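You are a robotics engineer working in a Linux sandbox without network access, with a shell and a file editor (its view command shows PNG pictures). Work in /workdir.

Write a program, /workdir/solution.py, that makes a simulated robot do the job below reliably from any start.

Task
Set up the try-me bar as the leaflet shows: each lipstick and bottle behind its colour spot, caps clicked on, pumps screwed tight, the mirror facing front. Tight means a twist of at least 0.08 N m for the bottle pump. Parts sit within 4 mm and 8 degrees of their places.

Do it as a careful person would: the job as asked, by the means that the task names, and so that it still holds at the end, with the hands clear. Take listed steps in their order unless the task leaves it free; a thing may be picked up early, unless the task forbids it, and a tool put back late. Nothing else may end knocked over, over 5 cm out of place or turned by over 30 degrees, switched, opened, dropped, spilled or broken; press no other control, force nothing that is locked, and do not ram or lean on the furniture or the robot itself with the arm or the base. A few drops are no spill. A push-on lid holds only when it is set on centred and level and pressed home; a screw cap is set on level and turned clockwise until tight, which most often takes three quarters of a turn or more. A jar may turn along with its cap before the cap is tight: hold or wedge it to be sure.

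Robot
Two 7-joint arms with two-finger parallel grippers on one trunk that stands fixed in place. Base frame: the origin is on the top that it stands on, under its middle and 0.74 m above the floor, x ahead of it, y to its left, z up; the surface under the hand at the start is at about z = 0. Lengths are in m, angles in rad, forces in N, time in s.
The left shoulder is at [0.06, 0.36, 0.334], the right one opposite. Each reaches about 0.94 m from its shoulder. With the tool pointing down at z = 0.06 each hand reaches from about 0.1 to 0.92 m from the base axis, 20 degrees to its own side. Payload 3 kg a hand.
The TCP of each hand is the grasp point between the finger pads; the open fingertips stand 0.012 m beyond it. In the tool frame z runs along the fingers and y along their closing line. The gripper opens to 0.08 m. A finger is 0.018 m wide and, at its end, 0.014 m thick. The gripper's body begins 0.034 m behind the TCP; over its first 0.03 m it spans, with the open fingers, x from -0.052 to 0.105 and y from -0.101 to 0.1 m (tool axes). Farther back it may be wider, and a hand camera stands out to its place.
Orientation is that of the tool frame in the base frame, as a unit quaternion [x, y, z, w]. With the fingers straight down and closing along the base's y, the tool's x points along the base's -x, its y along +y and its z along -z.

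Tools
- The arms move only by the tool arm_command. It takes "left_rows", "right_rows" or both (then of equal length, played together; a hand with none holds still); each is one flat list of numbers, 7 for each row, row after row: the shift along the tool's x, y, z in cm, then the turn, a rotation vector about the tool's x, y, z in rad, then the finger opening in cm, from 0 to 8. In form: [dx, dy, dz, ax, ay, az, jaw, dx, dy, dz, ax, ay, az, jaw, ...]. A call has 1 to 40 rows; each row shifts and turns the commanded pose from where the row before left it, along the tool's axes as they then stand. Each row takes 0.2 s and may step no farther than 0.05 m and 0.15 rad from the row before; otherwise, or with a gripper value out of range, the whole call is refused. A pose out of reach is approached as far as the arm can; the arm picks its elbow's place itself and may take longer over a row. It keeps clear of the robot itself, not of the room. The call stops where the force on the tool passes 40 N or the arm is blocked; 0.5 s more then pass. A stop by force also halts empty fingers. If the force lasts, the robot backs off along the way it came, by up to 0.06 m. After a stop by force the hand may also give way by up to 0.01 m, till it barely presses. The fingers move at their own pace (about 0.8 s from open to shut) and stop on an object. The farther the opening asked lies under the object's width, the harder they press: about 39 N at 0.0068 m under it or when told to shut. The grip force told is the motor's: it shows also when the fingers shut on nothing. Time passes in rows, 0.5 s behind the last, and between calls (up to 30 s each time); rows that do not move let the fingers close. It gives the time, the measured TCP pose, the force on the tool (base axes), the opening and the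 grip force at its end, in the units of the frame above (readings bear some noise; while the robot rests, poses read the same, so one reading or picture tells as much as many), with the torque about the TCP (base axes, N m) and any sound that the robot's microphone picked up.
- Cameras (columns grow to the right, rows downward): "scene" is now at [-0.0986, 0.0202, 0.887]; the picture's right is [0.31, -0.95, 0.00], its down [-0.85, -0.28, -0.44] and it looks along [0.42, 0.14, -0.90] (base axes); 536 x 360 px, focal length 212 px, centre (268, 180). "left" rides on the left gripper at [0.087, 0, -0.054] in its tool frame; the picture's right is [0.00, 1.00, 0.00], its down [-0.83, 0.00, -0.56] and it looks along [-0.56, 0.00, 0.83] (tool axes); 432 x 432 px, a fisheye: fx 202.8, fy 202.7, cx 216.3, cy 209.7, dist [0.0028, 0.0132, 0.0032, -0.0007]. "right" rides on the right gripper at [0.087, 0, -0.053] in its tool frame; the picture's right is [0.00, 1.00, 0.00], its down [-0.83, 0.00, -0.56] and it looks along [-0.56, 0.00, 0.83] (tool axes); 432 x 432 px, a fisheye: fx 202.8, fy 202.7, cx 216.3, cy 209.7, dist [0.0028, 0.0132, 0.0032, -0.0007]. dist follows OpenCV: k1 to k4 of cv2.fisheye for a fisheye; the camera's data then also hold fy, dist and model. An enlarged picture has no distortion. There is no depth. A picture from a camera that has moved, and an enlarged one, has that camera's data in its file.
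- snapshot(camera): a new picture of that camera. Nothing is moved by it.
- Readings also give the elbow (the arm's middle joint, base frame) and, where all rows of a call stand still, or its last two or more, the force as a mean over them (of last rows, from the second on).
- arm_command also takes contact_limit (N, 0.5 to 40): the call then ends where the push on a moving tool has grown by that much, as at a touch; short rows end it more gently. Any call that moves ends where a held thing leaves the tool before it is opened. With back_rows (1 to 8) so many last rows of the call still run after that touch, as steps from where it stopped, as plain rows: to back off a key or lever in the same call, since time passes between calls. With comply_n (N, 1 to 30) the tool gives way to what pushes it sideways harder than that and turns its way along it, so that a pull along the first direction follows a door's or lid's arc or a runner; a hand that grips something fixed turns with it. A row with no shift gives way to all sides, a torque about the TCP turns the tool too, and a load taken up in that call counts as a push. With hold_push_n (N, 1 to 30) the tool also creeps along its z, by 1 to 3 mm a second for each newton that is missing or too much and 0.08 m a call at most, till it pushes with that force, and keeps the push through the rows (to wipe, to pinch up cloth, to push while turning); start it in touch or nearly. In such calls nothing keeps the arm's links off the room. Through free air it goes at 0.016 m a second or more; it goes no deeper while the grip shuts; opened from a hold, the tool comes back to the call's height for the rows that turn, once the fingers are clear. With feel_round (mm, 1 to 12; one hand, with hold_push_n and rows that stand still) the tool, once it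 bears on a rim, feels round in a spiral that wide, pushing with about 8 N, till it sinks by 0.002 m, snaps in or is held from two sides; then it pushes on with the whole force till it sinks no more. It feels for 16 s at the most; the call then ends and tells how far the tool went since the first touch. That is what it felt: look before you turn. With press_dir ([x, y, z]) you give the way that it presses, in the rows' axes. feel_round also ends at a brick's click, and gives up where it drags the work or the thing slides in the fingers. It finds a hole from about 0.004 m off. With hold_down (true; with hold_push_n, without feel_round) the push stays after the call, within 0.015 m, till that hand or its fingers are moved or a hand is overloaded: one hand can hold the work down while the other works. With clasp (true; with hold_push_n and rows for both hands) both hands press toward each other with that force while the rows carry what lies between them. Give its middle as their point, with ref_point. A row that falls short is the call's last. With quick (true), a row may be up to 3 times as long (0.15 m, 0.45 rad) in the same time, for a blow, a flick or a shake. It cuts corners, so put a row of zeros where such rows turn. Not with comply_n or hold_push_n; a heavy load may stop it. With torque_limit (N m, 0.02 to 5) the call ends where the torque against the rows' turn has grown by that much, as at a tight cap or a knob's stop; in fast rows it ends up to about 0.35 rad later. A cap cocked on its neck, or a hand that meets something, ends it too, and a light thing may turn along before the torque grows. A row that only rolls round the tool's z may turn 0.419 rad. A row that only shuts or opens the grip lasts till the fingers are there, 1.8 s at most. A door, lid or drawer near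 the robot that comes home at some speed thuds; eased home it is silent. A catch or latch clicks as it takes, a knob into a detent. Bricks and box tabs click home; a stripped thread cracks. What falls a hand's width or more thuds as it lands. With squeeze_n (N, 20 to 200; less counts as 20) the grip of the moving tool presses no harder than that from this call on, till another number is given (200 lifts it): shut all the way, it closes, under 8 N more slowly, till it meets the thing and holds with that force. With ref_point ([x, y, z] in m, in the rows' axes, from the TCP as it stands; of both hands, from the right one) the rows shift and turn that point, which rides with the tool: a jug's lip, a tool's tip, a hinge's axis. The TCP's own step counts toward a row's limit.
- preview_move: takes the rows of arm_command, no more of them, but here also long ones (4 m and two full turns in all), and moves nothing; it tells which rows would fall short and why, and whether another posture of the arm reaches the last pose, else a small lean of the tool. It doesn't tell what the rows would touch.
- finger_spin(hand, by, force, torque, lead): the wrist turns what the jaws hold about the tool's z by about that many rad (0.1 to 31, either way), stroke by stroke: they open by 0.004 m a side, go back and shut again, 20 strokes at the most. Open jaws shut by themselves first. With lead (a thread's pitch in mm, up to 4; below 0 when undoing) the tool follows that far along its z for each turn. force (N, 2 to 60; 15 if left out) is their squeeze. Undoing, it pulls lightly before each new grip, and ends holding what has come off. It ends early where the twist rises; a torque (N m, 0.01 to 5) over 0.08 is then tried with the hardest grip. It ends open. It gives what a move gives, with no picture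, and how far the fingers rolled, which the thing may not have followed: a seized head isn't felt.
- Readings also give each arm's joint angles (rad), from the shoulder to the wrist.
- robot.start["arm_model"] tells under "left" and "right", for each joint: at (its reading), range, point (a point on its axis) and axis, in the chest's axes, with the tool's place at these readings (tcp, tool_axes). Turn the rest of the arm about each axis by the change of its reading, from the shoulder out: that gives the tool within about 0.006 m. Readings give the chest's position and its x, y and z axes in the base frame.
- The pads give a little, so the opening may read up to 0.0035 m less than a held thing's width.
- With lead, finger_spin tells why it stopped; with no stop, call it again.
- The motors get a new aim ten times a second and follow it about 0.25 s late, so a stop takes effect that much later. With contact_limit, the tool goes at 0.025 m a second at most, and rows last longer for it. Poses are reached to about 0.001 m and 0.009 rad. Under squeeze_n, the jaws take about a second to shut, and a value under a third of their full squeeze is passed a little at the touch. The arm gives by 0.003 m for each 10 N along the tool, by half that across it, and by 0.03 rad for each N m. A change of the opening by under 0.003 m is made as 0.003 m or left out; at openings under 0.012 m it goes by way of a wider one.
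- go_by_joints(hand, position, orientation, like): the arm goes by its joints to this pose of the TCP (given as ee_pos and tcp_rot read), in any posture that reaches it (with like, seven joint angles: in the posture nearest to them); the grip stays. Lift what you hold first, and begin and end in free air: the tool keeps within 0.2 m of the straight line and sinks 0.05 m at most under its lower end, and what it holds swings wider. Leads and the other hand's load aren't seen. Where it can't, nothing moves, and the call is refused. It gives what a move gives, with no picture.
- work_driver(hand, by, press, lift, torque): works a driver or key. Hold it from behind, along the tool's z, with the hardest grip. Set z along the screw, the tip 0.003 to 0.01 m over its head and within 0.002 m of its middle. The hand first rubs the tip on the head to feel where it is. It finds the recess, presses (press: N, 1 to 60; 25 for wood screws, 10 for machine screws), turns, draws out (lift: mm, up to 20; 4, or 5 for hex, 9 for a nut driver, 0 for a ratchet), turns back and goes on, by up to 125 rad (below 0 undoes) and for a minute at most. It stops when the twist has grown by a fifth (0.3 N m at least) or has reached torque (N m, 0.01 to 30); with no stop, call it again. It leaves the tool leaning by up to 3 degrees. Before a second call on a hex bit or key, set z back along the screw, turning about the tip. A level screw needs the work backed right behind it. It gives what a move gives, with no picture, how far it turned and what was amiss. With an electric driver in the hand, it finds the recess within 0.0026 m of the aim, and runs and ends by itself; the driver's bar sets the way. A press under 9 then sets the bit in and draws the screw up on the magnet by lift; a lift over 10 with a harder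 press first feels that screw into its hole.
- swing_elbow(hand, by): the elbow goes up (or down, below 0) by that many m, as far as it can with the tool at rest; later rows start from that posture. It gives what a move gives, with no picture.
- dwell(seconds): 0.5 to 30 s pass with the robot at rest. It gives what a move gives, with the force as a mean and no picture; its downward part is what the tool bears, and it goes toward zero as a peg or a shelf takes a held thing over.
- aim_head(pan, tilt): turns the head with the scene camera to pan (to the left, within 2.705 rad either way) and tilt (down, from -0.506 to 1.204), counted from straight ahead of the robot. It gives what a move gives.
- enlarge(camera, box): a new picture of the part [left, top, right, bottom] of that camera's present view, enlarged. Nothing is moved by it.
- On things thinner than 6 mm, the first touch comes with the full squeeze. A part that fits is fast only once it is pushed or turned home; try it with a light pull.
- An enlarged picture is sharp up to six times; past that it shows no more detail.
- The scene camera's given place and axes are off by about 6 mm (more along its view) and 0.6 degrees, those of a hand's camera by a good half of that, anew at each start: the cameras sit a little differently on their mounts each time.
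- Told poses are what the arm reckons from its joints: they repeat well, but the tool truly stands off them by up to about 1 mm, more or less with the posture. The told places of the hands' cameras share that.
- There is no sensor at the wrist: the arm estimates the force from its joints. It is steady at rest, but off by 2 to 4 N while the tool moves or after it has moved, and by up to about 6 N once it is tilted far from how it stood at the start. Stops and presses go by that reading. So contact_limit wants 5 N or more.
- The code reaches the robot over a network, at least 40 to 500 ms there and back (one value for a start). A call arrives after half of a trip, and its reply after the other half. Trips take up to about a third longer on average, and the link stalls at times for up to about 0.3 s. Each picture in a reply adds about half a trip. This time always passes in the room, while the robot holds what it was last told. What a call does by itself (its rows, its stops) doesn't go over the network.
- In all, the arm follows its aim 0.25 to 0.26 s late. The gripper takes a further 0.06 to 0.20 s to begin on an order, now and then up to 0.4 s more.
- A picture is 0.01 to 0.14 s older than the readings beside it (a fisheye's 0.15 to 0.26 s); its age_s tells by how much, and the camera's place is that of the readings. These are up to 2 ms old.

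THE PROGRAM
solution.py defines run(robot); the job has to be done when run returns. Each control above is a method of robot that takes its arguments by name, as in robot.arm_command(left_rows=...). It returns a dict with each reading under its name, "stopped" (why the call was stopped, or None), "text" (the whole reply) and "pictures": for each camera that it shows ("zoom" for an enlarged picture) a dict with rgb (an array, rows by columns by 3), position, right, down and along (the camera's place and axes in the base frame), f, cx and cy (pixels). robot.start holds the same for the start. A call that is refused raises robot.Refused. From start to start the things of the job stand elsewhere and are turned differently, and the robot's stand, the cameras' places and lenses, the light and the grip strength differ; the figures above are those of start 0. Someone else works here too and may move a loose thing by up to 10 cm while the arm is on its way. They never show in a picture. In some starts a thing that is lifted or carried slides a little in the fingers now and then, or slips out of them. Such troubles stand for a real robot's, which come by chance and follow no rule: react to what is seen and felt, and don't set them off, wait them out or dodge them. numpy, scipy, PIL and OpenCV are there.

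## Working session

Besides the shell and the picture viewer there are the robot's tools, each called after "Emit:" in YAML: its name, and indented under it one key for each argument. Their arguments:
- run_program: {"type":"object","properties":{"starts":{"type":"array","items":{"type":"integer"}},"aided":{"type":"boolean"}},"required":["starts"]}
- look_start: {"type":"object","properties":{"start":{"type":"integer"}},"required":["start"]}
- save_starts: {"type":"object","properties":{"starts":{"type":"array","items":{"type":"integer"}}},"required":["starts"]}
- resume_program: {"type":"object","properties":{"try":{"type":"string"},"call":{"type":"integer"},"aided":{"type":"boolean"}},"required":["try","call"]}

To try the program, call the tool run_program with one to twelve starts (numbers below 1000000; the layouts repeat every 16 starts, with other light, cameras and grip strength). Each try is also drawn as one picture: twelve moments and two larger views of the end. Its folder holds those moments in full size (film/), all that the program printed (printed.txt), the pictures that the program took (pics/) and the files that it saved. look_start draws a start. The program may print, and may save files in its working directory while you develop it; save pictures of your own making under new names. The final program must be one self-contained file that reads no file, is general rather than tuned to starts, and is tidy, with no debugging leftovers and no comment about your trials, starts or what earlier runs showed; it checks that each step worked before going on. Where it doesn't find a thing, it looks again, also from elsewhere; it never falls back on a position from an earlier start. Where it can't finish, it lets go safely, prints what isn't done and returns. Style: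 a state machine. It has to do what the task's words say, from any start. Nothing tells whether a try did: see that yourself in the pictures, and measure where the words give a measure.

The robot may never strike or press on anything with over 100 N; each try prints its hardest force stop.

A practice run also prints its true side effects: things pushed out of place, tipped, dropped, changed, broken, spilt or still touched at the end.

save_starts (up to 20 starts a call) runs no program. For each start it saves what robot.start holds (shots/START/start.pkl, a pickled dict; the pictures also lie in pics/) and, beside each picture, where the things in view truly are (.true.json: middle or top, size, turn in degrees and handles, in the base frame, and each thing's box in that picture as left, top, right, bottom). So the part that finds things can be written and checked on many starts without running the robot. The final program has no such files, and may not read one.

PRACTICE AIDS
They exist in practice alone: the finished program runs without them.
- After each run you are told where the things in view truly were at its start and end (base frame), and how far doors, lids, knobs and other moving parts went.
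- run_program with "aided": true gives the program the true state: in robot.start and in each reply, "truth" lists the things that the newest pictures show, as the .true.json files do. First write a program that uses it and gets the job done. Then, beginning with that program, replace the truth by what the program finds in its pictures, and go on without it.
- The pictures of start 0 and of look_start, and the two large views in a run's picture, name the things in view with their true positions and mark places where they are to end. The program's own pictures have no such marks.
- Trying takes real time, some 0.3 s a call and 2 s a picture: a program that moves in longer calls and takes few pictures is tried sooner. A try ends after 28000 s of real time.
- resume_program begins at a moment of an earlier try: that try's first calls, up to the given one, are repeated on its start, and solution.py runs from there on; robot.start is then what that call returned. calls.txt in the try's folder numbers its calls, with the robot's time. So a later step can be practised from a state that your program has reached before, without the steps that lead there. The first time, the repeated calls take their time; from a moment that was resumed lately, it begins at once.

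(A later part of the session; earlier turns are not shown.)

```bash
cd /workdir; cat src/p5_find.py
```

```text
# ---------------------------------------------------------------- finding things

CELL = 5 * MM
TABLE_TOP = np.dstack(np.meshgrid(np.arange(0.06, 0.72, CELL), np.arange(-0.58, 0.62, CELL), 0.0))
ROOM = TABLE_TOP[:, :, None] + np.outer(np.arange(12, 130, 15), (0, 0, MM))
ALIKE, STILL_ALIKE = 0.42, 0.3


def peaks(response, apart, floor, most):
    """The rows and the columns of the highest local maxima."""
    rows, columns = np.nonzero((response >= cv2.dilate(response, disc(apart))) & (response > floor))
    order = np.argsort(-response[rows, columns])[:most]
    return rows[order], columns[order]


def find_bar(view):
    """The bar's pose, from its pattern of bright spots on black, or None."""
    cell, low, high = 2 * MM, TABLE_TOP[0, 0], TABLE_TOP[-1, -1]
    grid = np.dstack(np.meshgrid(np.arange(low[0], high[0], cell), np.arange(low[1], high[1], cell), BAR_TOP * MM))
    plan = sample(view.tone, view.project(grid)).max(-1)
    spotty = (cv2.erode(plan, disc(3)) - cv2.dilate(plan, disc(8) - np.pad(disc(7), 1))).clip(0)
    near_spot = np.minimum(cv2.dilate(spotty, disc(2)), 0.3)
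    best, most = None, 1.3
    for a, b in itertools.permutations(grid[peaks(blurred(spotty, 1.5), 5, 0.02, 40)][:, :2], 2):
        if abs(norm(b - a) - norm(SPOT_PLACES[3] - SPOT_PLACES[0])) < 10 * MM:
            T = upright(*(a + b) / 2, yaw=np.arctan2(*(b - a)[::-1])) @ upright(y=-SPOT_PLACES[0, 1])
            score = sample(near_spot, (apply(T, SPOT_PLACES) - low)[:, :2] / cell).sum()
            if score > most:
                best, most = T, score
    return None if best is None else fit_resting([view], BAR.shape, best, 4 * MM)


def find_leaflet(view):
    guesses = [upright(0.5, 0, 0, yaw * DEG) @ LEAFLET.stance for yaw in range(-114, -65, 2)]
    T = search_edges([view], LEAFLET.shape, guesses, spread_over(0.3, 6 * MM, (0.6, 0, 0)), 3 * MM)
    return fit_edges([view], LEAFLET.shape, T, reaches=(6, 4, 2))


def find_wall(view, leaflet):
    """The pose of the wall, from its foot line; if that does not show, it may be right behind the leaflet."""
    nearest, view = upright(LEAFLET.shape.around(leaflet, 0)[:, 0].max()), view.behind([(LEAFLET.shape, leaflet)])
    T = search_edges([view], WALL, [nearest], np.outer(np.arange(-5, 100), (2 * MM, 0, 0)), 2 * MM)
    T = fit_edges([view], WALL, T, (1, 0, 0, 0, 0, 1), (4, 3))
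    return T @ upright(-6 * MM) if outline_share([view], WALL, T) > 0.5 else nearest


def spots_seen(view, bar, reach):
    """The bar's spots that the view shows clearly: the place of each on the bar, and its pixel."""
    bar = fit_resting([view], BAR.shape, bar, 2 * reach)
    for spot in (Shape([spot], period=0) for spot in SPOTS):
        T = fit_resting([view], spot, bar, reach)
        if outline_share([view], spot, T) > 0.55:
            yield spot.middle, view.project(apply(T, spot.middle))


def calibrate(camera, views, bar, doubt):
    """Mends the camera, and its views, from the bar's spots. Returns the bar's pose, which may be off by doubt."""
    def bar_at(x):
        return bar @ upright(x[6], x[7], 0, x[8])

    def misses(x):
        for view in views:
            view.camera = view.told @ pose(x[:3], x[3:6])
        return np.concatenate([x[:3] / (6 * MM), x[3:6] / (0.6 * DEG), x[6:] / doubt,
                               *((view.project(apply(bar_at(x), spot)) - pixel) * view.pixel(apply(bar, spot)) / (0.3 * MM)
                                 for view, spot, pixel in sights)])

    best = np.zeros(9)
    for reach in (15 * MM, 6 * MM, 3 * MM):
        sights = [(view, *sight) for view in views for sight in spots_seen(view, bar_at(best), reach)]
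        best = least_squares(misses, best, x_scale=MM, loss="soft_l1", f_scale=reach / MM).x
        met = (norm(misses(best)[9:].reshape(-1, 2)) < 3).sum()
    if met < 3.5 * len(views):
        raise Setback(f"the {camera.name} camera does not show the bar well enough")
    colours = np.concatenate([view.rgb[::4, ::4].reshape(-1, 3) for view in views])
    camera.mend = pose(best[:3], best[3:6])
    camera.white[:] = np.median(colours[colours.sum(1) > np.median(colours.sum(1))], 0)
    return bar_at(best)


def spot_order(views, bar, kinds, spots):
    """The kinds in the order of the spots that have their colours."""
    spots = apply(bar, spots)
    matches = [sum(kind.paint.matches(view, spots) * view.shows(spots) for view in views) for kind in kinds]
    return [kinds[k] for k in linear_sum_assignment(np.log(np.transpose(matches) + 1e-9), maximize=True)[1]]


def painted_places(views, kind):
    """The places on the table over which the views agree that this kind's paint shows."""
    levels, paint, most = np.linspace(*kind.painted, 4) * MM + kind.stance[2, 3], kind.paint, 40
    found, count = np.zeros((2, *TABLE_TOP.shape[:2]))
    for view, level in itertools.product(views, levels):
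        framed = view.frames(TABLE_TOP + (0, 0, level))
        found[framed] += paint.matches(view, TABLE_TOP[framed] + (0, 0, level))
        count += framed
    return TABLE_TOP[peaks(blurred(found / (count + len(levels) / 2), 1), 5, 0.06, most)]


def likeness(views, kind, T):
    """How well the views bear out that a thing of this kind has about the pose T, from 0 to 1."""
    share = np.mean([outline_share([view], kind.shape, fit_edges([view], kind.shape, T, reaches=(2, 1)))
                     for view in views])
    if kind.paint is None:
        return share
    axis = apply(T, np.outer(np.linspace(*kind.painted, 12), (0, 0, MM)))
    faces = [axis + 0.35 * kind.width * unit(np.cross(np.cross(T[:3, 2], view.eye - axis), T[:3, 2])) for view in views]
    return share * np.sqrt(0.1 + 1.8 * np.mean([kind.paint.matches(*pair) for pair in zip(views, faces)]))


def faces_front(views, T):
    """Whether the mirror's glass, and not its painted back, is on the front of the pose T."""
    face, vote = apply(T, spread_over(20 * MM, 10 * MM, (1, 0, 0), (0, 0, 1.8)) + (0, 0, 70 * MM)), 0
    for view in views:
        side = -unit(view.eye - face.mean(0)) @ T[:3, 1]
        vote += side * abs(side) * (0.4 - MIRROR.paint.matches(view, face[view.shows(face)])).sum()
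    return vote >= 0


@dataclass(eq=False)
class Thing:
    """A thing on the table; its pose is None while it is lost or in a hand."""
    kind: Kind
    pose: np.ndarray = None


class Table:
    """What is known to be where, and the room that other, unknown things take up."""

    def __init__(self):
        self.things = [Thing(kind) for kind in (BAR, LEAFLET, *BOTTLES[::-1], *LIPSTICKS, HOLDER, PUMP, PUMP,
                                                MIRROR, REST, POT, CAP, CAP, CAP, CAP)]
        self.bar, self.leaflet = self.things[:2]
        self.clutter = np.zeros((0, 3))

    def known(self, kind):
        return [thing for thing in self.things if thing.kind is kind and thing.pose is not None]

    def screens(self, *but):
        return [(thing.kind.shape, thing.pose) for thing in self.things if thing.pose is not None and thing not in but]

    def fits(self, thing, T):
        """Whether the other things leave room for this thing's middle in the pose T."""
        shape = thing.kind.shape
        core = apply(T, shape.solids[0].middle)
        return all(other.distance(apply(inverse(at), core)) > 0.6 * shape.solids[0].half.min()
                   for other, at in self.screens(thing)) or thing.kind in (MIRROR, REST)

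    def showing(self, views, thing, T):
        """The sharpest few views that would show most of the thing in the pose T."""
        shape = thing.kind.shape.solids[0]
        body = apply(T, corners_of(shape.middle - 0.7 * shape.half, shape.middle + 0.9 * shape.half))
        views = [view.behind(self.screens(thing)) for view in views
                 if view.frames(body).all() and view.pixel(body[0]) < 1.7 * MM]
        views = sorted((view for view in views if view.shows(body).sum() >= 4), key=lambda view: view.pixel(body[0]))
        return views[:3]

    def measure(self, views, thing, T, reach, turns=(0,)):
        """Looks for the thing near the pose T. Returns its likeness (None if hidden) and its pose."""
        views = self.showing(views, thing, T)
        if not views:
            return None, T
        T = fit_resting(views, thing.kind.shape, T, reach, turns)
        if thing.kind is MIRROR and thing.pose is None and not faces_front(views, T):
            T = fit_resting(views, MIRROR.shape, upright(*T[:2, 3], 0, yaw_of(T) + np.pi) @ MIRROR.stance, 10 * MM)
        return likeness(views, thing.kind, T), T

    def strange_room(self, views):
        """For each place and level, the share of the views that show something unknown there."""
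        votes = np.zeros((*ROOM.shape[:-1], 2))
        for view in views:
            framed = view.frames(ROOM)
            votes[framed] += sample(view.behind(self.screens()).strange(), view.project(ROOM[framed]))
        return votes[..., 1] / (votes[..., 0] + 0.15)

    def guesses(self, views, kind):
        """Poses near which a thing of this kind may stand, likeliest first, with a reach and turns to search."""
        turns = np.arange(0, kind.shape.period + DEG, 8 * DEG)
        if kind is PUMP:
            for holder, seat in itertools.product(self.known(HOLDER), PUMP_SEATS):
                yield holder.pose @ upright(seat) @ kind.stance, 5 * MM, turns
        elif kind is HOLDER:
            for place in painted_places(views, PUMP):
                yield pose(place), 44 * MM, turns
        elif kind is MIRROR:
            for place in painted_places(views, kind):
                T = pose(place) @ kind.stance
                near = [view for view in views if view.shows(apply(T, MIRROR_IN_REST.corners)).mean() > 0.6]
                yield fit_resting(near[:4], MIRROR_IN_REST, T, 48 * MM, np.arange(0, 360, 8) * DEG), 5 * MM, [0]
        elif kind is REST:
            for mirror in self.known(MIRROR):
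                yield upright(*mirror.pose[:2, 3], 0, yaw_of(mirror.pose)), 5 * MM, [0]
        elif kind is CAP:
            filled = self.strange_room(views)[..., :3].mean(-1)
            for place in TABLE_TOP[peaks(blurred(filled, 1.4) - blurred(filled, 4), 4, 0.1, 40)]:
                yield pose(place), 14 * MM, turns
        else:
            for place in painted_places(views, kind):
                yield pose(place), 14 * MM, turns

    def search(self, views):
        """Looks all over the views for the things that are lost."""
        for kind in dict.fromkeys(thing.kind for thing in self.things[2:] if thing.pose is None):
            lost = [thing for thing in self.things if thing.kind is kind and thing.pose is None]
            finds = (self.measure(views, lost[0], *guess) for guess in self.guesses(views, kind)
                     if self.fits(lost[0], guess[0]))
            finds = list(itertools.islice((find for find in finds if find[0] is not None), 2 + 3 * len(lost)))
            for alike, T in sorted(finds, key=lambda find: -find[0]):
                if lost and alike > ALIKE and self.fits(lost[0], T):
                    lost.pop().pose = T

    def review(self, views, things):
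        """Measures again those of the things that the views should show; what is not there is lost."""
        for thing in things:
            showing = self.showing(views, thing, thing.pose)
            if showing and likeness(showing, thing.kind, thing.pose) < 0.12:
                thing.pose = None

    def map_clutter(self, views):
        """Notes the room that unknown things take up."""
        filled = np.minimum.accumulate(self.strange_room(views) > 0.6, -1)
        points = ROOM[ndimage.binary_opening(filled, np.ones((4, 4, 1)))]
        for shape, T in self.screens():
            points = points[shape.distance(apply(inverse(T), points)) > 25 * MM]
        self.clutter = points + (0, 0, 15 * MM)
```

```bash
cd /workdir; cat src/p6_plan.py
```

```text
# ---------------------------------------------------------------- planning

TILTS = np.array([0, 12, 24, 36, 48]) * DEG
JAW_SLACK, RELEASE_SLACK = 10 * MM, 9 * MM
STROKE = 1.0


@dataclass(eq=False)
class Place:
    """Where a thing belongs. seat is its pose in the bar's frame; it enters at the height entry over
    that, and rests at the height loose till it is fastened; on is the place that has to be done first."""
    kind: Kind
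    seat: np.ndarray
    entry: float = 0.0
    loose: float = 0.0
    on: "Place" = None
    thing: Thing = None
    done: bool = False
    setbacks: int = 0

    @property
    def name(self):
        return f"{self.kind.name} of the {self.on.name}" if self.on else self.kind.name


def leaflet_steps(views, bar):
    """The places of the bar, step by step in the leaflet's order."""
    def pocket(kind, x, y, floor):
        return Place(kind, upright(x * MM, y * MM, floor * MM), (BAR_TOP - floor) * MM)

    bottles = [pocket(kind, x, 40, 10) for kind, x in zip(spot_order(views, bar, BOTTLES, SPOT_PLACES[4:]), BOTTLE_COLUMNS)]
    lipsticks = [pocket(kind, x, -28, 16)
                 for kind, x in zip(spot_order(views, bar, LIPSTICKS, SPOT_PLACES[:4]), LIPSTICK_COLUMNS)]
    pumps = [Place(PUMP, raised(bottle.seat, 62 * MM), 59 * MM, 6 * MM, bottle) for bottle in bottles]
    caps = [Place(CAP, raised(lipstick.seat, 36 * MM), 35 * MM, 1 * MM, lipstick) for lipstick in lipsticks]
    return [bottles, pumps, [pocket(POT, 112, 40, 12)], [pocket(MIRROR, 36, 52, 10)], lipsticks, caps]


class Relief:
    """How high the given points stand over each place of the table, with wider and wider margins."""

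    CELL, LOW, SIZE = 2 * MM, np.array([-0.1, -0.8]), np.array([500, 800])
    ASIDE = np.array([2, 4, 6, 10, 16, 24]) * MM
    ABOVE = np.array([1, 2, 3, 6, 12, 20]) * MM
    COSTS = np.array([np.inf, 12, 6, 3, 2, 1])

    def __init__(self, points):
        layers = [np.zeros(self.SIZE, np.float32)]
        np.maximum.at(layers[0], self.cells(points), np.float32(points[:, 2]))
        for more in np.diff(self.ASIDE, prepend=0):
            layers.append(cv2.dilate(layers[-1], disc(round(more / self.CELL))))
        self.layers = np.dstack(layers[1:])

    def cells(self, points):
        return tuple(np.int32((points[:, :2] - self.LOW) / self.CELL).clip(0, self.SIZE - 1).T)

    def sunk(self, points):
        """For each margin aside, how far the points reach under the relief."""
        return (self.layers[self.cells(points)] - points[:, 2:]).max(0)

    def rise(self, points):
        """How far the points have to rise to be well clear."""
        return max(self.sunk(points)[-1] + self.ABOVE[-1], 0)

    def crowding(self, T, opening):
        """A cost for the hand in the pose T that grows as it nears things; infinite where it would touch."""
        skin = hand_shape(round(opening / MM)).skin(8 * MM)
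        points, tips = apply(T, skin), skin[:, 2] > 0
        near = (self.sunk(points[tips]) > -MM) | (self.sunk(points[~tips]) > -self.ABOVE)
        return self.COSTS[near].sum()

    def free_spots(self):
        """The middles of the widest free areas of the table within easy reach."""
        near, far = np.transpose(self.cells(np.array([(0.2, -0.5), (0.55, 0.55)])))
        free = ndimage.distance_transform_edt(self.layers[..., 0] == 0)[near[0]:far[0], near[1]:far[1]]
        return (np.transpose(peaks(np.float32(free), 15, 25, 8)) + near) * self.CELL + self.LOW

    def blinds(self, T, point):
        """Whether something hides the point from the camera of a hand in the pose T."""
        return self.sunk(np.linspace((T @ CAMERA_MOUNT)[:3, 3], point, 30)[:-3])[0] > 0


def strain(arm, T):
    """A cost for the pose T that grows towards the arm's limits; infinite beyond them."""
    distance, _, twist = arm.posture(T)
    spare = min(distance - WRIST_NEAREST, (WRIST_FARTHEST - distance) / 5, (WRIST_TWIST - abs(twist)) / 10)
    return 1.5 * np.exp(-spare / 0.025) if spare > 0 and lean_of(T @ DOWN) < 56 * DEG else np.inf


@functools.lru_cache
def holds(kind):
    """The ways to hold a thing of this kind: the tool's pose in the thing's frame, each with a cost."""
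    hand, found = Shape(hand_shape(round(WIDE_OPEN / MM)).solids), []
    for (rank, height), tilt, yaw in itertools.product(enumerate(kind.grips), TILTS, (0, np.pi)[:1 + (kind is MIRROR)]):
        hold = upright(z=height * MM, yaw=yaw) @ DOWN @ pose(turn=(0, tilt, 0))
        if hand.distance(apply(inverse(hold), kind.shape.skin(2 * MM))).min() > 1.5 * MM:
            found.append((hold, 2.5 * rank + 8 * tilt))
    return found


@functools.lru_cache
def spins(kind):
    """The turns about its own axis that make no difference to a thing of this kind."""
    step = 2 * np.pi if kind is MIRROR else kind.shape.period or 15 * DEG
    return [upright(yaw=yaw) for yaw in np.arange(0, 2 * np.pi - DEG, step)]


@dataclass
class Plan:
    """How a thing gets to the pose goal, where it enters from the height entry; hold is the tool's pose
    in the thing's frame. With no goal it is screwed tight where it is; with no place it is only put aside."""
    cost: float
    arm: Arm
    thing: Thing
    hold: np.ndarray
    goal: np.ndarray = None
    entry: float = 0.0
    place: Place = None


def pick_cost(arm, relief, thing, hold):
    T = thing.pose @ hold
    cost = strain(arm, T)
    if cost < np.inf:
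        cost += relief.crowding(T, thing.kind.width + JAW_SLACK) + 3 * relief.blinds(T, raised(thing.pose, 8 * MM)[:3, 3])
    return cost


def put_cost(arm, relief, kind, goal, hold):
    """Like pick_cost; the camera is best kept in front, where the bar's spots show."""
    cost = strain(arm, goal @ hold)
    if cost < np.inf:
        cost += relief.crowding(goal @ hold, kind.width + RELEASE_SLACK) + 3 * (1 + hold[1, 0])
    return cost


def cheapest(cost, options):
    return min(((cost(option), option) for option in options), key=lambda pair: pair[0])


def carry_plans(arms, relief, thing, goal, place=None):
    """The best plan for each arm and each hold."""
    kind = thing.kind
    for arm, (hold, awkward) in itertools.product(arms, holds(kind)):
        picking, taken = cheapest(lambda spin: pick_cost(arm, relief, thing, spin @ hold), spins(kind))
        if picking < np.inf:
            putting, given = cheapest(lambda spin: put_cost(arm, relief, kind, goal, spin @ hold), spins(kind))
            yield Plan(awkward + picking + putting, arm, thing, taken @ hold, goal @ given @ inverse(taken),
                       place.entry if place else 0.0, place)


def screw_plans(arms, relief, place):
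    """The plans to grip a pump that sits on its bottle, with room for the strokes."""
    hold, _ = holds(PUMP)[0]
    for arm, spin in itertools.product(arms, spins(PUMP)):
        sweep = [place.thing.pose @ spin @ upright(yaw=-share * STROKE) @ hold for share in np.linspace(-0.2, 1.6, 7)]
        cost = np.mean([strain(arm, T) + relief.crowding(T, PUMP.width + JAW_SLACK) for T in sweep])
        yield Plan(cost, arm, place.thing, spin @ hold, place=place)
```

```bash
cd /workdir; cat src/p7_job.py
```

```text
# ---------------------------------------------------------------- the job

CALIBRATION_POSES = ((0.04, 0.08, 0.27, 30), (0.02, -0.06, 0.21, 0), (0, 0.07, 0.2, -90),
                     (0.02, -0.1, 0.29, -90), (-0.02, 0, 0.23, -150))
VANTAGES = (((0.21, 0.08), (0.3, 0.08, -80)), ((0.52, 0.17), (0.42, 0.14, 0)), ((0.38, 0.42), (0.42, 0.3, 70)),
            ((0.38, 0.42), (0.55, 0.29, 105)), ((0.36, 0.22), (0.42, 0.34, -100)), ((0.38, 0.42), (0.48, 0.6, -91)))
OVER_GRIP = 45 * MM
CLEARING_COST = 16
SETBACKS_PER_PLACE, SETBACKS_IN_ALL = 6, 30

State = enum.Enum("State", "CALIBRATE SURVEY CHOOSE APPROACH REACH GRIP CARRY SEAT CLICK SCREW RELEASE INSPECT "
                           "RECOVER FINISH END")


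def patch(x, y, half):
    return corners_of((x - half, y - half, 0), (x + half, y + half, 0.06))


def overlook(T):
    return raised(T, 0.28 - T[2, 3])


class Job:
    """The state machine: each state is the method of its name, which returns the next state."""

    def __init__(self, robot):
        self.rig, self.table = Rig(robot), Table()
        self.steps, self.plan, self.cleared = [], None, set()
        self.in_hand = self.origin = self.wall = None
        self.surveys = self.setbacks = 0

    def run(self):
        state = State.CALIBRATE
        while state is not State.END:
            try:
                state = getattr(self, state.name.lower())()
            except (Setback, self.rig.robot.Refused) as setback:
                print(f"{state.name.lower()}: {setback}")
                self.setbacks += 1
                if self.plan and self.plan.place:
                    self.plan.place.setbacks += 1
                state = State.END if state is State.FINISH else State.RECOVER
        undone = [place.name for place in self.places if not place.done] if self.steps else ["everything"]
        print("Not done: " + ", ".join(undone) if undone else "The try-me bar is set up.")

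    # ---- states

    def calibrate(self):
        """Finds the bar, mends the three cameras on its spots and reads the spots' colours."""
        self.find_backdrop()
        bar = self.table.bar.pose = self.seek_bar()
        views = []
        for arm in self.rig.arms:
            poses = [upright(bar[0, 3] + x, bar[1, 3] + y * arm.sign, z, yaw * DEG * arm.sign)
                     for x, y, z, yaw in CALIBRATION_POSES]
            views += [self.look_from(arm, T, BAR.shape.around(bar, 15 * MM)) for T in poses]
            bar = calibrate(arm.camera, views[-len(poses):], bar, 0.05)
        self.make_way()
        views.append(self.rig.look(BAR.shape.around(bar, 20 * MM)))
        self.table.bar.pose = calibrate(self.rig.camera, views[-1:], bar, 1e-5)
        self.steps = leaflet_steps(views, bar)
        return State.SURVEY

    def survey(self):
        """Looks over the whole table, each time from other sides, for what is lost."""
        views = list(self.hand_views())
        self.find_backdrop()
        views.append(self.rig.look(*(corners_of((x, y, 0), (x + 0.22, y + 0.4, 0.04))
                                     for x in (0.09, 0.29, 0.49) for y in (-0.53, -0.15, 0.23))))
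        self.table.review(views, self.loose_things())
        self.table.search(views)
        if not len(self.table.clutter):
            self.table.map_clutter(views)
        return State.CHOOSE

    def choose(self):
        """Plans the easiest move of the first step that is still open."""
        for step in self.steps:
            places = [place for place in step if not place.done and place.setbacks < SETBACKS_PER_PLACE
                      and (place.on is None or place.on.done)]
            if places:
                plans = list(self.plans(places))
                self.plan = (self.first_in_reach(plan for plan in plans if plan.cost < CLEARING_COST)
                             or self.first_in_reach([*plans, *self.clearing_plans(places)]))
                if self.plan:
                    if not self.plan.place:
                        self.cleared.add(self.plan.thing)
                    return State.APPROACH
                for place in places:
                    place.setbacks += 2
                raise Setback(f"the {places[0].kind.name} is not in sight, or not in reach")
        return State.FINISH

    def approach(self):
        """Goes over the thing and makes sure that it and its neighbours are still there."""
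        arm, thing = self.plan.arm, self.plan.thing
        arm.jaw = thing.kind.width + JAW_SLACK
        self.travel(arm, overlook(thing.pose @ self.plan.hold))
        near = [other for other in self.loose_things() if gap(other.pose, thing.pose) < 0.2]
        self.table.review([arm.look(patch(*thing.pose[:2, 3], 0.11))], near)
        for other in near:
            if other.pose is None:
                raise Setback(f"the {other.kind.name} is no longer where it was")
        return State.REACH

    def reach(self):
        """Centres the open fingers over the thing and lowers them round it."""
        arm, thing, hold = self.plan.arm, self.plan.thing, self.plan.hold
        for _ in range(3):
            before = thing.pose
            arm.move(raised(before @ hold, OVER_GRIP))
            self.look_closely(arm, thing)
            if gap(before, thing.pose) < 2 * MM and norm(turn_of(inverse(before) @ thing.pose)) < 4 * DEG:
                break
        goal = thing.pose @ hold
        arm.settle(raised(goal, OVER_GRIP))
        if arm.feel_down(OVER_GRIP, 8)["stopped"]:
            raise Setback(f"the hand met something beside the {thing.kind.name}")
        arm.settle(goal)
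        return State.SCREW if self.plan.goal is None else State.GRIP

    def grip(self):
        arm, thing = self.plan.arm, self.plan.thing
        arm.grip(0)
        if not arm.holds(thing.kind.width):
            raise Setback(f"the fingers did not close on the {thing.kind.name}")
        self.look_closely(arm, thing)
        self.in_hand = inverse(self.plan.hold)
        self.in_hand[:3, 3] = (inverse(arm.tool) @ thing.pose)[:3, 3]
        self.origin, thing.pose = thing.pose, None
        return State.CARRY

    def carry(self):
        """Brings the thing over its place."""
        plan = self.plan
        over = raised(plan.goal, plan.entry + 20 * MM)
        self.travel(plan.arm, over @ inverse(self.in_hand))
        return State.SEAT

    def seat(self):
        """Lines the thing up with its place by sight and lowers it till it rests at the right depth."""
        arm, place, hover = self.plan.arm, self.plan.place, self.plan.entry + 5 * MM
        for nudge in (0, 1.2 * MM, -1.2 * MM):
            for _ in range(2):
                self.measure_load()
                goal = (self.measure_bar() if place else np.eye(4)) @ self.plan.goal @ inverse(self.in_hand)
                goal = pose(nudge * unit(goal[:3, 0] * (1, 1, 0))) @ goal
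                arm.settle(raised(goal, hover), self.in_hand[:3, 3])
            for force in (6, 9):
                arm.feel_down(arm.tool[2, 3] - goal[2, 3] + 5 * MM, force)
                short = arm.tool[2, 3] - goal[2, 3] - (place.loose if place else 0)
                if short < (2 if force == 6 else 5) * MM:
                    return State.CLICK if place and place.kind is CAP else State.RELEASE
            arm.move(raised(goal, hover))
        raise Setback(f"the {self.plan.thing.kind.name} does not go down into its place")

    def click(self):
        """Presses the cap home."""
        for force in (14, 20):
            self.plan.arm.feel_down(12 * MM, force)
        self.plan.place.done = True
        return State.RELEASE

    def screw(self):
        """Turns the pump, stroke by stroke, till it is tight."""
        arm, start = self.plan.arm, self.plan.arm.aim
        for _ in range(24):
            reply = self.rig.act("finger_spin", hand=arm.side, by=STROKE, force=20, torque=0.13, lead=3)
            arm.aim = arm.tool
            if reply["stopped"]:
                break
            arm.move(raised(start, arm.tool[2, 3] - start[2, 3]))
        if "torque asked for" not in (reply["stopped"] or ""):
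            raise Setback("the pump did not get tight")
        self.plan.place.done = True
        return State.RELEASE

    def release(self):
        arm, thing, place = self.plan.arm, self.plan.thing, self.plan.place
        arm.grip(thing.kind.width + RELEASE_SLACK)
        self.in_hand, thing.pose = None, self.plan.goal
        if place:
            place.thing = thing
            place.done |= not place.loose
            thing.pose = raised(self.table.bar.pose @ place.seat, 0 if place.done else place.loose)
        arm.move(raised(arm.aim, 60 * MM))
        return State.INSPECT

    def inspect(self):
        """Makes sure that the thing stands in its place."""
        arm, thing = self.plan.arm, self.plan.thing
        expected = thing.pose
        self.look_closely(arm, thing)
        if gap(expected, thing.pose) > 4 * MM:
            raise Setback(f"the {thing.kind.name} is off its place")
        return State.CHOOSE

    def recover(self):
        plan, self.plan = self.plan, None
        if self.setbacks > 10:
            return State.END
        if plan and self.in_hand is not None and plan.place and plan.arm.holds(plan.thing.kind.width):
            kind = plan.thing.kind
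            self.plan = Plan(0, plan.arm, plan.thing, plan.hold, self.origin, {PUMP: 48 * MM, MIRROR: 18 * MM}.get(kind, 0))
            return State.CARRY
        if plan:
            self.in_hand = None
            plan.arm.grip(plan.thing.kind.width + JAW_SLACK)
            plan.arm.move(raised(plan.arm.aim, max(0.2 - plan.arm.aim[2, 3], 0)))
        return State.SURVEY if self.steps else State.CALIBRATE

    def finish(self):
        self.make_way()
        return State.END

    # ---- what is known

    @property
    def places(self):
        return [place for step in self.steps for place in step]

    def loose_things(self):
        placed = [place.thing for place in self.places]
        return [thing for thing in self.table.things[2:] if thing.pose is not None and thing not in placed]

    def relief(self, *but, fixtures=True):
        shapes = self.table.screens(*but)
        if fixtures:
            shapes += [STAND, (WALL, self.wall), *(arm.column for arm in self.rig.arms)]
        return Relief(np.concatenate([self.table.clutter, *(apply(T, shape.skin(3 * MM)) for shape, T in shapes)]))

    def plans(self, places):
        for place in places:
            if place.thing and place.kind is PUMP:
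                return screw_plans(self.rig.arms, self.relief(place.thing), place)
        plans, wanted = [], [thing for thing in self.loose_things() if any(place.kind is thing.kind for place in places)]
        for thing in wanted:
            relief = self.relief(thing)
            for place in places:
                if place.kind is thing.kind:
                    plans += carry_plans(self.rig.arms, relief, thing, self.table.bar.pose @ place.seat, place)
        return plans

    def clearing_plans(self, places):
        """The plans to put a wanted thing, or one that stands in its way, on a free spot of the table."""
        wanted = [thing for thing in self.loose_things() if any(place.kind is thing.kind for place in places)]
        for thing in self.loose_things():
            distance = min((gap(thing.pose, other.pose) for other in wanted), default=np.inf)
            if distance < 0.13 and thing.kind.grips and thing.kind not in (MIRROR, PUMP) and thing not in self.cleared:
                relief = self.relief(thing)
                for spot in relief.free_spots():
                    for plan in carry_plans(self.rig.arms, relief, thing, upright(*spot, 0, yaw_of(self.table.bar.pose))):
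                        plan.cost += CLEARING_COST + 150 * distance
                        yield plan

    def first_in_reach(self, plans):
        for plan in sorted((plan for plan in plans if plan.cost < np.inf), key=lambda plan: plan.cost)[:12]:
            arm, pick = plan.arm, plan.thing.pose @ plan.hold
            self.make_way(arm)
            arm.swing(np.mean([arm.posture(T @ plan.hold)[1] for T in (plan.thing.pose, plan.goal) if T is not None]))
            poses = [*self.way(arm, arm.aim, overlook(pick), None, 0.2), *steps_between(overlook(pick), pick, 0.2)]
            if plan.goal is not None:
                poses += self.way(arm, pick, plan.goal @ plan.hold, (plan.thing.kind.shape, inverse(plan.hold)), 0.2)
            if arm.reaches(poses):
                return plan
        return None

    # ---- moving

    def make_way(self, arm=None):
        """Parks each arm but this one."""
        for other in sorted(self.rig.arms, key=lambda other: other.sign * other.aim[1, 3]):
            if other is not arm:
                other.park()

    def way(self, arm, start, goal, load, stride):
        """The poses that take a hand over everything on its way; load is a shape and its pose in the hand."""
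        relief, skin = self.relief(fixtures=False), hand_shape(round(WIDE_OPEN / MM)).skin(8 * MM)
        if load:
            skin = np.concatenate([skin, apply(load[1], load[0].skin(8 * MM))])
        across = arm.route(*(raised(T, -T[2, 3]) for T in (start, goal)), 0, 0.025)
        return arm.route(start, goal, max(relief.rise(apply(T, skin)) for T in across), stride)

    def travel(self, arm, goal):
        load = None if self.in_hand is None else (self.plan.thing.kind.shape, self.in_hand)
        arm.follow(self.way(arm, arm.aim, goal, load, 0.035))

    # ---- looking

    def look_from(self, arm, T, points):
        """A view of the points from a hand that points down from about the upright pose T."""
        goal = arm.within_reach(upright(np.clip(T[0, 3], 0.22, 0.55), *T[1:3, 3], yaw_of(T)) @ DOWN)
        self.make_way(arm)
        if abs(arm.posture(goal)[1] - arm.posture(arm.aim)[1]) > 0.9:
            arm.swing(arm.posture(goal)[1])
        self.travel(arm, goal)
        return arm.look(points)

    def hand_views(self):
        """Views of all the table from the hands, from other sides each time."""
        swing = upright(yaw=0.6 * np.sin(2 * self.surveys))
        self.surveys += 1
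        for arm, ((u, v), (x, y, yaw)) in itertools.product(self.rig.arms, VANTAGES):
            T = upright(u, v * arm.sign) @ swing @ upright(x - u, (y - v) * arm.sign, 0.31, yaw * DEG * arm.sign)
            if strain(arm, upright(MM) @ arm.within_reach(T @ DOWN)) < np.inf:
                yield self.look_from(arm, T, patch(u, v * arm.sign, 0.15))

    def find_backdrop(self):
        self.make_way()
        view = self.rig.look(corners_of((0.42, -0.3, 0), (0.75, 0.4, 0.27)))
        self.table.leaflet.pose = find_leaflet(view)
        self.wall = find_wall(view, self.table.leaflet.pose)

    def seek_bar(self):
        for view in itertools.chain([self.rig.look(corners_of((0.15, -0.3, 0), (0.6, 0.35, 0)))], self.hand_views()):
            bar = find_bar(view)
            if bar is not None:
                return bar
        raise Setback("the bar is not in sight")

    def look_closely(self, arm, thing):
        view = arm.look(thing.kind.shape.around(thing.pose, 12 * MM)).behind(self.table.screens(thing))
        T = fit_resting([view], thing.kind.shape, thing.pose, 9 * MM, (0, -6 * DEG, 6 * DEG))
        thing.pose = T if outline_share([view], thing.kind.shape, T) > 0.35 else None
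        if thing.pose is None:
            raise Setback(f"the {thing.kind.name} is not where it should be")

    def measure_load(self):
        arm, shape = self.plan.arm, self.plan.thing.kind.shape
        if not arm.holds(self.plan.thing.kind.width):
            raise Setback(f"the {self.plan.thing.kind.name} has left the fingers")
        T = arm.tool @ self.in_hand
        view = arm.look(shape.around(T, 12 * MM))
        T = search_edges([view], shape, [T], np.outer(np.arange(-24, 7), (0, 0, 0.5 * MM)), 0.4 * MM)
        T = fit_edges([view], shape, T, (1, 1, 0, 0, 0, 0), (1.2, 0.8, 0.6), axes=view.camera)
        outline_share([view], shape, T)
        self.in_hand = inverse(arm.tool) @ T

    def measure_bar(self):
        """The bar's pose as the working hand's camera sees it, in the frame that this arm reckons in."""
        arm, bar = self.plan.arm, self.table.bar
        middle = apply(bar.pose, (self.plan.place.seat[0, 3], -20 * MM, BAR_TOP * MM))
        view = arm.look(middle + spread_over(0.08, 0.08))
        view = view.behind([*self.table.screens(bar), (self.plan.thing.kind.shape, arm.tool @ self.in_hand)])
        T = fit_edges([view], BAR.shape, fit_resting([view], BAR.shape, bar.pose, 5 * MM), (1, 1, 1, 0, 0, 1))
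        if outline_share([view], BAR.shape, T) < 0.4:
            raise Setback("the bar is not where it was")
        return T @ inverse(bar.pose)


def run(robot):
    Job(robot).run()
```

```bash
cd /workdir; cat dev/dbg.py dev/sub.py dev/log.py dev/seats.py dev/rel.py dev/slide.py
```

```text
# ---- development logging
import pickle as _pk, time as _time, traceback as _tb, sys as _sys
LOG=[]; JOB=[None]; DET=[]; TRUTH=globals().get('TRUTH',('measure_load','approach','look_closely')); SEEN={}
def det(*a): DET.append(' '.join(str(x) for x in a))
_print=print
def print(*a): det('PRINT',*a); _print(*a)
def _six(T): return f"{np.round(T[:3,3]/MM,1)}{np.round(turn_of(T)/DEG,1)}"
_act=Rig.act
def _extra(r): return [l for l in r['text'].split('\n') if not l.startswith(('t:','left','right','chest','head','stopped','truth'))]
def _act2(self,control,**a):
    if control=='go_by_joints' and abs(self.readings[a['hand']+'_joint angles'][2])>.8: det('    joints',np.round(self.readings[a['hand']+'_joint angles'],1))
    r=_act(self,control,**a); self._n=getattr(self,'_n',0)+1
    h=a.get('hand') or ('left' if 'left_rows' in a else 'right')
    o={k[:7]:(round(v,2) if isinstance(v,float) else v) for k,v in a.items() if 'rows' not in k and k not in('hand','position','like','orientation')}
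    if o or r['stopped'] or _extra(r):
        det(f"    t={r['t']} {h[0]} {o} p={np.round(np.array(r[h+'_ee_pos'])*1000,1)} F={r[h+'_force']} o={r[h+'_opening']*1000:.1f}/{r[h+'_gripper_force']}",'TOUCH' if 'as much as' in (r['stopped'] or '') else r['stopped'] or '',_extra(r) or '')
    return r
Rig.act=_act2
_vi=View.__init__
def _vi2(self,p,m,w): _vi(self,p,m,w); self._pic=p
View.__init__=_vi2
def _wrap_look(cls):
    f=cls.look
    def look(self,*a):
        v=f(self,*a); rig=getattr(self,'rig',self); job=JOB[0]
        names=[fr.name for fr in _tb.extract_stack() if hasattr(Job,fr.name) and fr.name!='run']
        e=dict(tag='/'.join(names),hand=self.camera.name,pic=dict(v._pic,rgb=cv2.imencode('.png',np.uint8(np.round(v._pic['rgb'])))[1]),mend=self.camera.mend,white=self.camera.white,t=rig.readings['t'],
               readings={k:x for k,x in rig.readings.items() if k.startswith(('left','right'))},things=[t.pose for t in job.table.things],
               in_hand=None if job.in_hand is None else job.in_hand.copy())
        if cls is Arm: e.update(tool=self.tool,opening=self.opening)
        if job.plan: e.update(thing=job.table.things.index(job.plan.thing),kind=job.plan.thing.kind.name,hold=job.plan.hold,goal=job.plan.goal)
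        if 'truth' in rig.robot.start and names[-1] in TRUTH:
            e['truth']=rig.robot.snapshot(camera=self.camera.name)['truth']
            for t in e['truth']:
                c=np.array(t['centre']); old=SEEN.setdefault(t['name'],[np.array(u['centre']) for u in rig.robot.start['truth'] if u['name']==t['name']])
                if t['foot_top_z'][0]<.009 and all(norm(c-o)>.004 for o in old):
                    if len(old)>=(4 if 'cap' in t['name'] else 2 if t['name']=='bottle pump' else 1): det('  MOVED',t['name'],c,'tilt',t['tilt'],'from',old if len(old)<3 else '','seen at',e['tag'],len(LOG))
                    old.append(c)
            k=job.plan.thing.kind.name.split()[-1]
            ts=[t for t in e['truth'] if t['name'].endswith(k)]
            if ts:
                t=e['true']=min(ts,key=lambda t:norm(np.array(t['centre'])-self.tool[:3,3]))
                nom=self.tool@inverse(job.plan.hold)
                if names[-1]=='measure_load': det('      true-nominal (cam,y,up)',np.round((np.array(t['centre'])-apply(nom,job.plan.thing.kind.shape.middle))@upright(yaw=yaw_of(self.tool))[:3,:3]/MM,1),'tilt',t['tilt'],'nominal tilt',round(lean_of(nom)/DEG,1))
        v._id=len(LOG); LOG.append(e); return v
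    cls.look=look
_wrap_look(Arm); _wrap_look(Rig)
LAST={}
def _keep(name):
    f=globals()[name]
    def g(*a,**k): LAST[name]=r=f(*a,**k); return r
    globals()[name]=g
_keep('likeness'); _keep('outline_share')
def _after(cls,name,say,before=lambda *a:None):
    f=getattr(cls,name)
    def g(self,*a,**k):
        b=before(self,*a); r=None
        try: r=f(self,*a,**k); return r
        finally:
            try:
                s=say(self,r,b,*a)
                if s: det(s)
            except Exception as x: det('dbg',name,repr(x))
    setattr(cls,name,g)
def _plan(j,r,b):
    p=j.plan
    if p and r is not State.FINISH: return f"== t={j.rig.readings['t']} {p.thing.kind.name}->{p.place and p.place.name} {p.arm.side} cost {p.cost:.1f} h{p.hold[2,3]/MM:.0f} tilt{lean_of(p.hold@DOWN)/DEG:.0f} at {np.round(p.thing.pose[:2,3]/MM)} cpu {_time.process_time()-b:.1f}"
_after(Job,'choose',_plan,lambda j:_time.process_time())
_after(Job,'survey',lambda j,r,b:f"survey t={j.rig.readings['t']} wall {j.wall[0,3]:.3f} "+' '.join(t.kind.name[:3]+(str(np.int32(t.pose[:2,3]/MM)) if t.pose is not None else ' LOST') for t in j.table.things))
_after(Job,'look_closely',lambda j,r,b,arm,t,*a:f"  close#{len(LOG)-1} {LOG[-1]['tag'].split('/')[0]} share {LAST['outline_share']:.2f} "+(_six(inverse(arm.tool)@t.pose@inverse(b)@arm.tool) if t.pose is not None else 'LOST'),lambda j,arm,t,*a:t.pose)
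_after(Job,'measure_load',lambda j,r,b,*a:f"  load#{len(LOG)-1} share {LAST['outline_share']:.2f} "+_six(j.in_hand@j.plan.hold))
_after(Job,'measure_bar',lambda j,r,b,*a:f"  bar#{len(LOG)-1} share {LAST['outline_share']:.2f} "+(_six(inverse(b@j.plan.place.seat)@r@b@j.plan.place.seat) if r is not None else ''),lambda j,*a:j.table.bar.pose)
_after(Arm,'reaches',lambda a,r,b,*g:None if r else f"  UNREACHABLE {a.side} {np.round(a.posture(g[0][-1]),2)} rows {len(g[0])}")
def run(robot):
    pm=robot.preview_move
    class R:
        def __getattr__(s,n): return getattr(robot0,n)
        def preview_move(s,**k):
            r=pm(**k)
            if 'every row is in reach' not in r['text']: det('  PREVIEW',r['text'][:500])
            return r
    robot0=robot; robot=R()
    np.set_printoptions(precision=2,suppress=True,linewidth=200)
    try:
        JOB[0]=Job(robot); JOB[0].run()
    except Exception: print(_tb.format_exc()[-1200:])
    finally:
        _pk.dump(LOG,open('log.pkl','wb')); open('detail.txt','w').write('\n'.join(DET)+'\n'); np.save('clutter.npy',JOB[0].table.clutter)
import glob
def sub(n, old, new, count=1):
    path=glob.glob(f'/workdir/src/p{n}*.py')[0] if isinstance(n,int) else n
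    s=open(path).read(); assert old in s,(path,old); open(path,'w').write(s.replace(old,new,count))
def between(n,start,end,new):
    path=glob.glob(f'/workdir/src/p{n}*.py')[0] if isinstance(n,int) else n
    s=open(path).read(); i=s.index(start); j=s.index(end,i+1) if end else len(s); open(path,'w').write(s[:i]+new+s[j:])
from util import *
KINDS=[t.kind for t in Table().things]
def load(run):
    L=pickle.load(open(glob.glob(f'/workdir/runs/{run}/log.pkl')[0],'rb')); return L
def view_of(e,screens=True):
    v=View(dict(e['pic'],rgb=cv2.imdecode(e['pic']['rgb'],1)),e['mend'],e['white'])
    if 'tool' in e: v.screens=[(Shape(hand_shape(round(e['opening']/MM)).drawn),e['tool'])]
    return v
def items(e):
    it=[(k.shape,T) for k,T in zip(KINDS,e['things']) if T is not None]
    if e['in_hand'] is not None and 'tool' in e: it.append((KINDS[e['thing']].shape,e['tool']@e['in_hand']))
    return it
if __name__=='__main__':
    ims=[];lab=[]
    for spec in sys.argv[1].split(';'):
        run,ix=spec.split(':',1); L=load(run)
        for i in eval(ix,{'L':L,'tag':lambda t:[i for i,e in enumerate(L) if t in e['tag']]}):
            ims.append(draw(view_of(L[i]),items(L[i]) if len(sys.argv)<5 else [],float(sys.argv[3]))); lab.append(f"{i} {L[i]['tag']}")
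    sheet(ims,'/workdir/v/a.png',int(sys.argv[2]),1,lab)
import sys,re
for run in sys.argv[1:]:
    print('#####',run); out=''
    for l in open(f'/workdir/runs/{run}/detail.txt'):
        f=lambda s:re.sub(r'\s+',' ',s).replace('[ ','[').replace(' ]',']')
        if l.startswith('=='):
            if 'z' in out.split('|',1)[-1] and '|' in out: print(out)
            out=re.sub(r' cpu.*|cost | t=\S+|==| of the| lipstick| bottle','',f(l)); tr=ld=br=''; new=False
        elif 'true-nominal' in l: tr=f(re.search(r'\[.*\] tilt \d+',l)[0]).replace(' tilt ','t')
        elif 'load#' in l: ld=re.search(r'#\d+',l)[0]+f(re.search(r'\[.*?\]',l)[0]); new=True; br=''
        elif 'bar#' in l: br=f((re.search(r'\[.*?\]',l) or ['?'])[0])
        elif "'contact': 6" in l or "'contact': 9" in l:
            z=re.search(r'p=\[(.*?)\]',l)[1].split()[-1]
            if new: out+=f"\n     | true{tr} {ld} bar{br} z"; new=False
            out+=' '+z
        elif 'PRINT' in l or 'MOVED' in l or 'left the tool' in l: out+='\n     '+f(l)[:120]
    print(out)
from log import *
import dims2
LS=dims2.LS
POCK=[(x,-28,.051) for x in LIPSTICK_COLUMNS]+[(x,40,.047) for x in BOTTLE_COLUMNS]+[(112,40,.051),(36,52,.073)]
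def true_bar(L):
    bar=L[-1]['things'][0]; P=[];Q=[]
    for e in L:
        for t in e.get('truth',[]):
            for x,y,z in POCK+[(0,0,.016)]:
                p=np.array([x*MM,y*MM,z])
                if norm(apply(bar,p)-t['centre'])<.004 and (tuple(p),tuple(t['centre'])) not in P: P.append((tuple(p),tuple(t['centre'])))
    P=np.array(P); return bar@upright(*np.insert(least_squares(lambda x:(apply(bar@upright(x[0],x[1],0,x[2]),P[:,0])-P[:,1])[:,:2].ravel()*1000,[0,0,0]).x,2,0))
def others(e,*but): return [(k.shape,T) for j,(k,T) in enumerate(zip(KINDS,e['things'])) if T is not None and j not in but]
def cases():
    for r,L in LS.items():
        tb=true_bar(L); n=0
        for i,e in enumerate(L):
            if e['tag']=='reach/look_closely': reach=e
            if e['tag']=='grip/look_closely': g=e; n=0
            if e['tag']=='seat/measure_load' and L[i+1]['tag']=='seat/measure_bar':
                n+=1
                if n<=2: yield r,i,n,reach,g,e,L[i+1],tb
def target(e,tb):
    k=KINDS[e['thing']]; bar=e['things'][0]
    if k in(CAP,PUMP):
        j=min((j for j in range(2,8) if e['things'][j] is not None),key=lambda j:gap(e['things'][j],e['goal']))
        t=min((t for t in e['truth'] if t['name'].endswith('lipstick' if k is CAP else 'bottle')),key=lambda t:norm(np.array(t['centre'][:2])-e['goal'][:2,3]))
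        return j,np.array(t['centre'])
    return 0,(tb@inverse(bar)@e['goal'])[:3,3]
if __name__=='__main__':
  R={}
  for r,i,n,reach,g,e,b,tb in cases():
    k=KINDS[e['thing']]; sh=k.shape; ax=upright(yaw=yaw_of(e['tool']))
    v=view_of(g).behind(others(g,g['thing'])); T=g['things'][g['thing']]
    T=fit_edges([v],sh,search_edges([v],sh,[T],spread_over(.004,.0008),.0004),(1,1,0,0,0,0))
    ih=inverse(e['hold']); ih[:3,3]=(inverse(g['tool'])@T)[:3,3]; T0=e['tool']@ih
    v=view_of(e); T1=fit_edges([v],sh,T0,(1,1,0,0,0,0),(1.2,.8,.6))
    j,tt=target(e,tb); vb=view_of(b); bar=b['things'][0]
    S=[(sh,T0)]; vv=vb.behind(others(b,0)+S); B1=fit_resting([vv],BAR.shape,bar,.005); B2=fit_edges([vv],BAR.shape,B1,(1,1,1,0,0,1))
    G=[(B@inverse(bar)@e['goal'])[:3,3] for B in(B1,B2)]
    G.append(fit_resting([vb.behind(others(b,j)+S)],KINDS[j].shape,b['things'][j],.004)[:3,3] if j else G[0])
    c=np.array(e['true']['centre'])
    if abs(c[2]-apply(T0,sh.middle)[2])>.002: continue
    f=lambda p:(p@ax[:3,:3])[:2]*1000
    R.setdefault((k.name.split()[-1],n),[]).append(np.concatenate([f((a[:3,3]-gg)-(c-tt)) for a in(T0,T1) for gg in G]))
  for k in sorted(R):
    A=np.array(R[k]); print(k,len(A),'\n  x mean',A.mean(0)[::2],'sd',A.std(0)[::2],'\n  y mean',A.mean(0)[1::2],'sd',A.std(0)[1::2])
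from rel import *
def fit_held(view,shape,T):
    T=fit_edges([view],shape,T,(1,0,0,0,0,0),(1.5,1),axes=view.camera)
    F=[fit_edges([view],shape,raised(T,-s*MM),(1,1,0,0,0,0),(1,.6),axes=view.camera) for s in range(-2,20,2)]
    sh=np.array([outline_share([view],shape,f) for f in F]); return F,sh
R={}
for r,i,n,reach,g,e,b,tb in cases():
    if n>1: continue
    k=KINDS[e['thing']]; sh=k.shape
    v=view_of(g).behind(others(g,g['thing'])); T=g['things'][g['thing']]
    T=fit_edges([v],sh,search_edges([v],sh,[T],spread_over(.004,.0008),.0004),(1,1,0,0,0,0))
    ih=inverse(e['hold']); ih[:3,3]=(inverse(g['tool'])@T)[:3,3]; T0=e['tool']@ih; v=view_of(e)
    tz=(e['true']['centre'][2]-apply(T0,sh.middle)[2])/MM
    T1=fit_edges([v],sh,T0,(1,0,0,0,0,0),(1.5,1),axes=v.camera)
    pts,_,nn=v.outline(sh,T1); nx,ny=nn.T; S=np.arange(-10,10.1,.5)
    met=sample(v.grain(.3*MM/v.pixel(T1[:3,3])),v.project(apply(T1,pts)+np.outer(S,(0,0,MM))[:,None]))
    sc=(met[...,0]*(nx*nx-ny*ny)+met[...,1]*2*nx*ny).clip(0).mean(1)
    near=abs(S-tz)<2.2
    R.setdefault(k.name.split()[-1],[]).append((sc[near].max()/sc[~near].max(),r[-1],i,round(tz,1),S[sc.argmax()],round(lean_of(e['hold']@DOWN)/DEG),round(outline_share([v],sh,fit_edges([v],sh,raised(T1,S[sc.argmax()]*MM),(1,1,0,0,0,0),(1,.6))),2)))
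for k,A in R.items():
    A.sort(); print(k,'median ratio %.2f'%A[len(A)//2][0],'slide sd',np.std([a[4] for a in A if abs(a[4])<2.5]).round(2),'share min',min(a[6] for a in A))
    for a in A:
        if a[0]<1.1 or abs(a[4])>1.4: print('    %.2f'%a[0],*a[1:])
```

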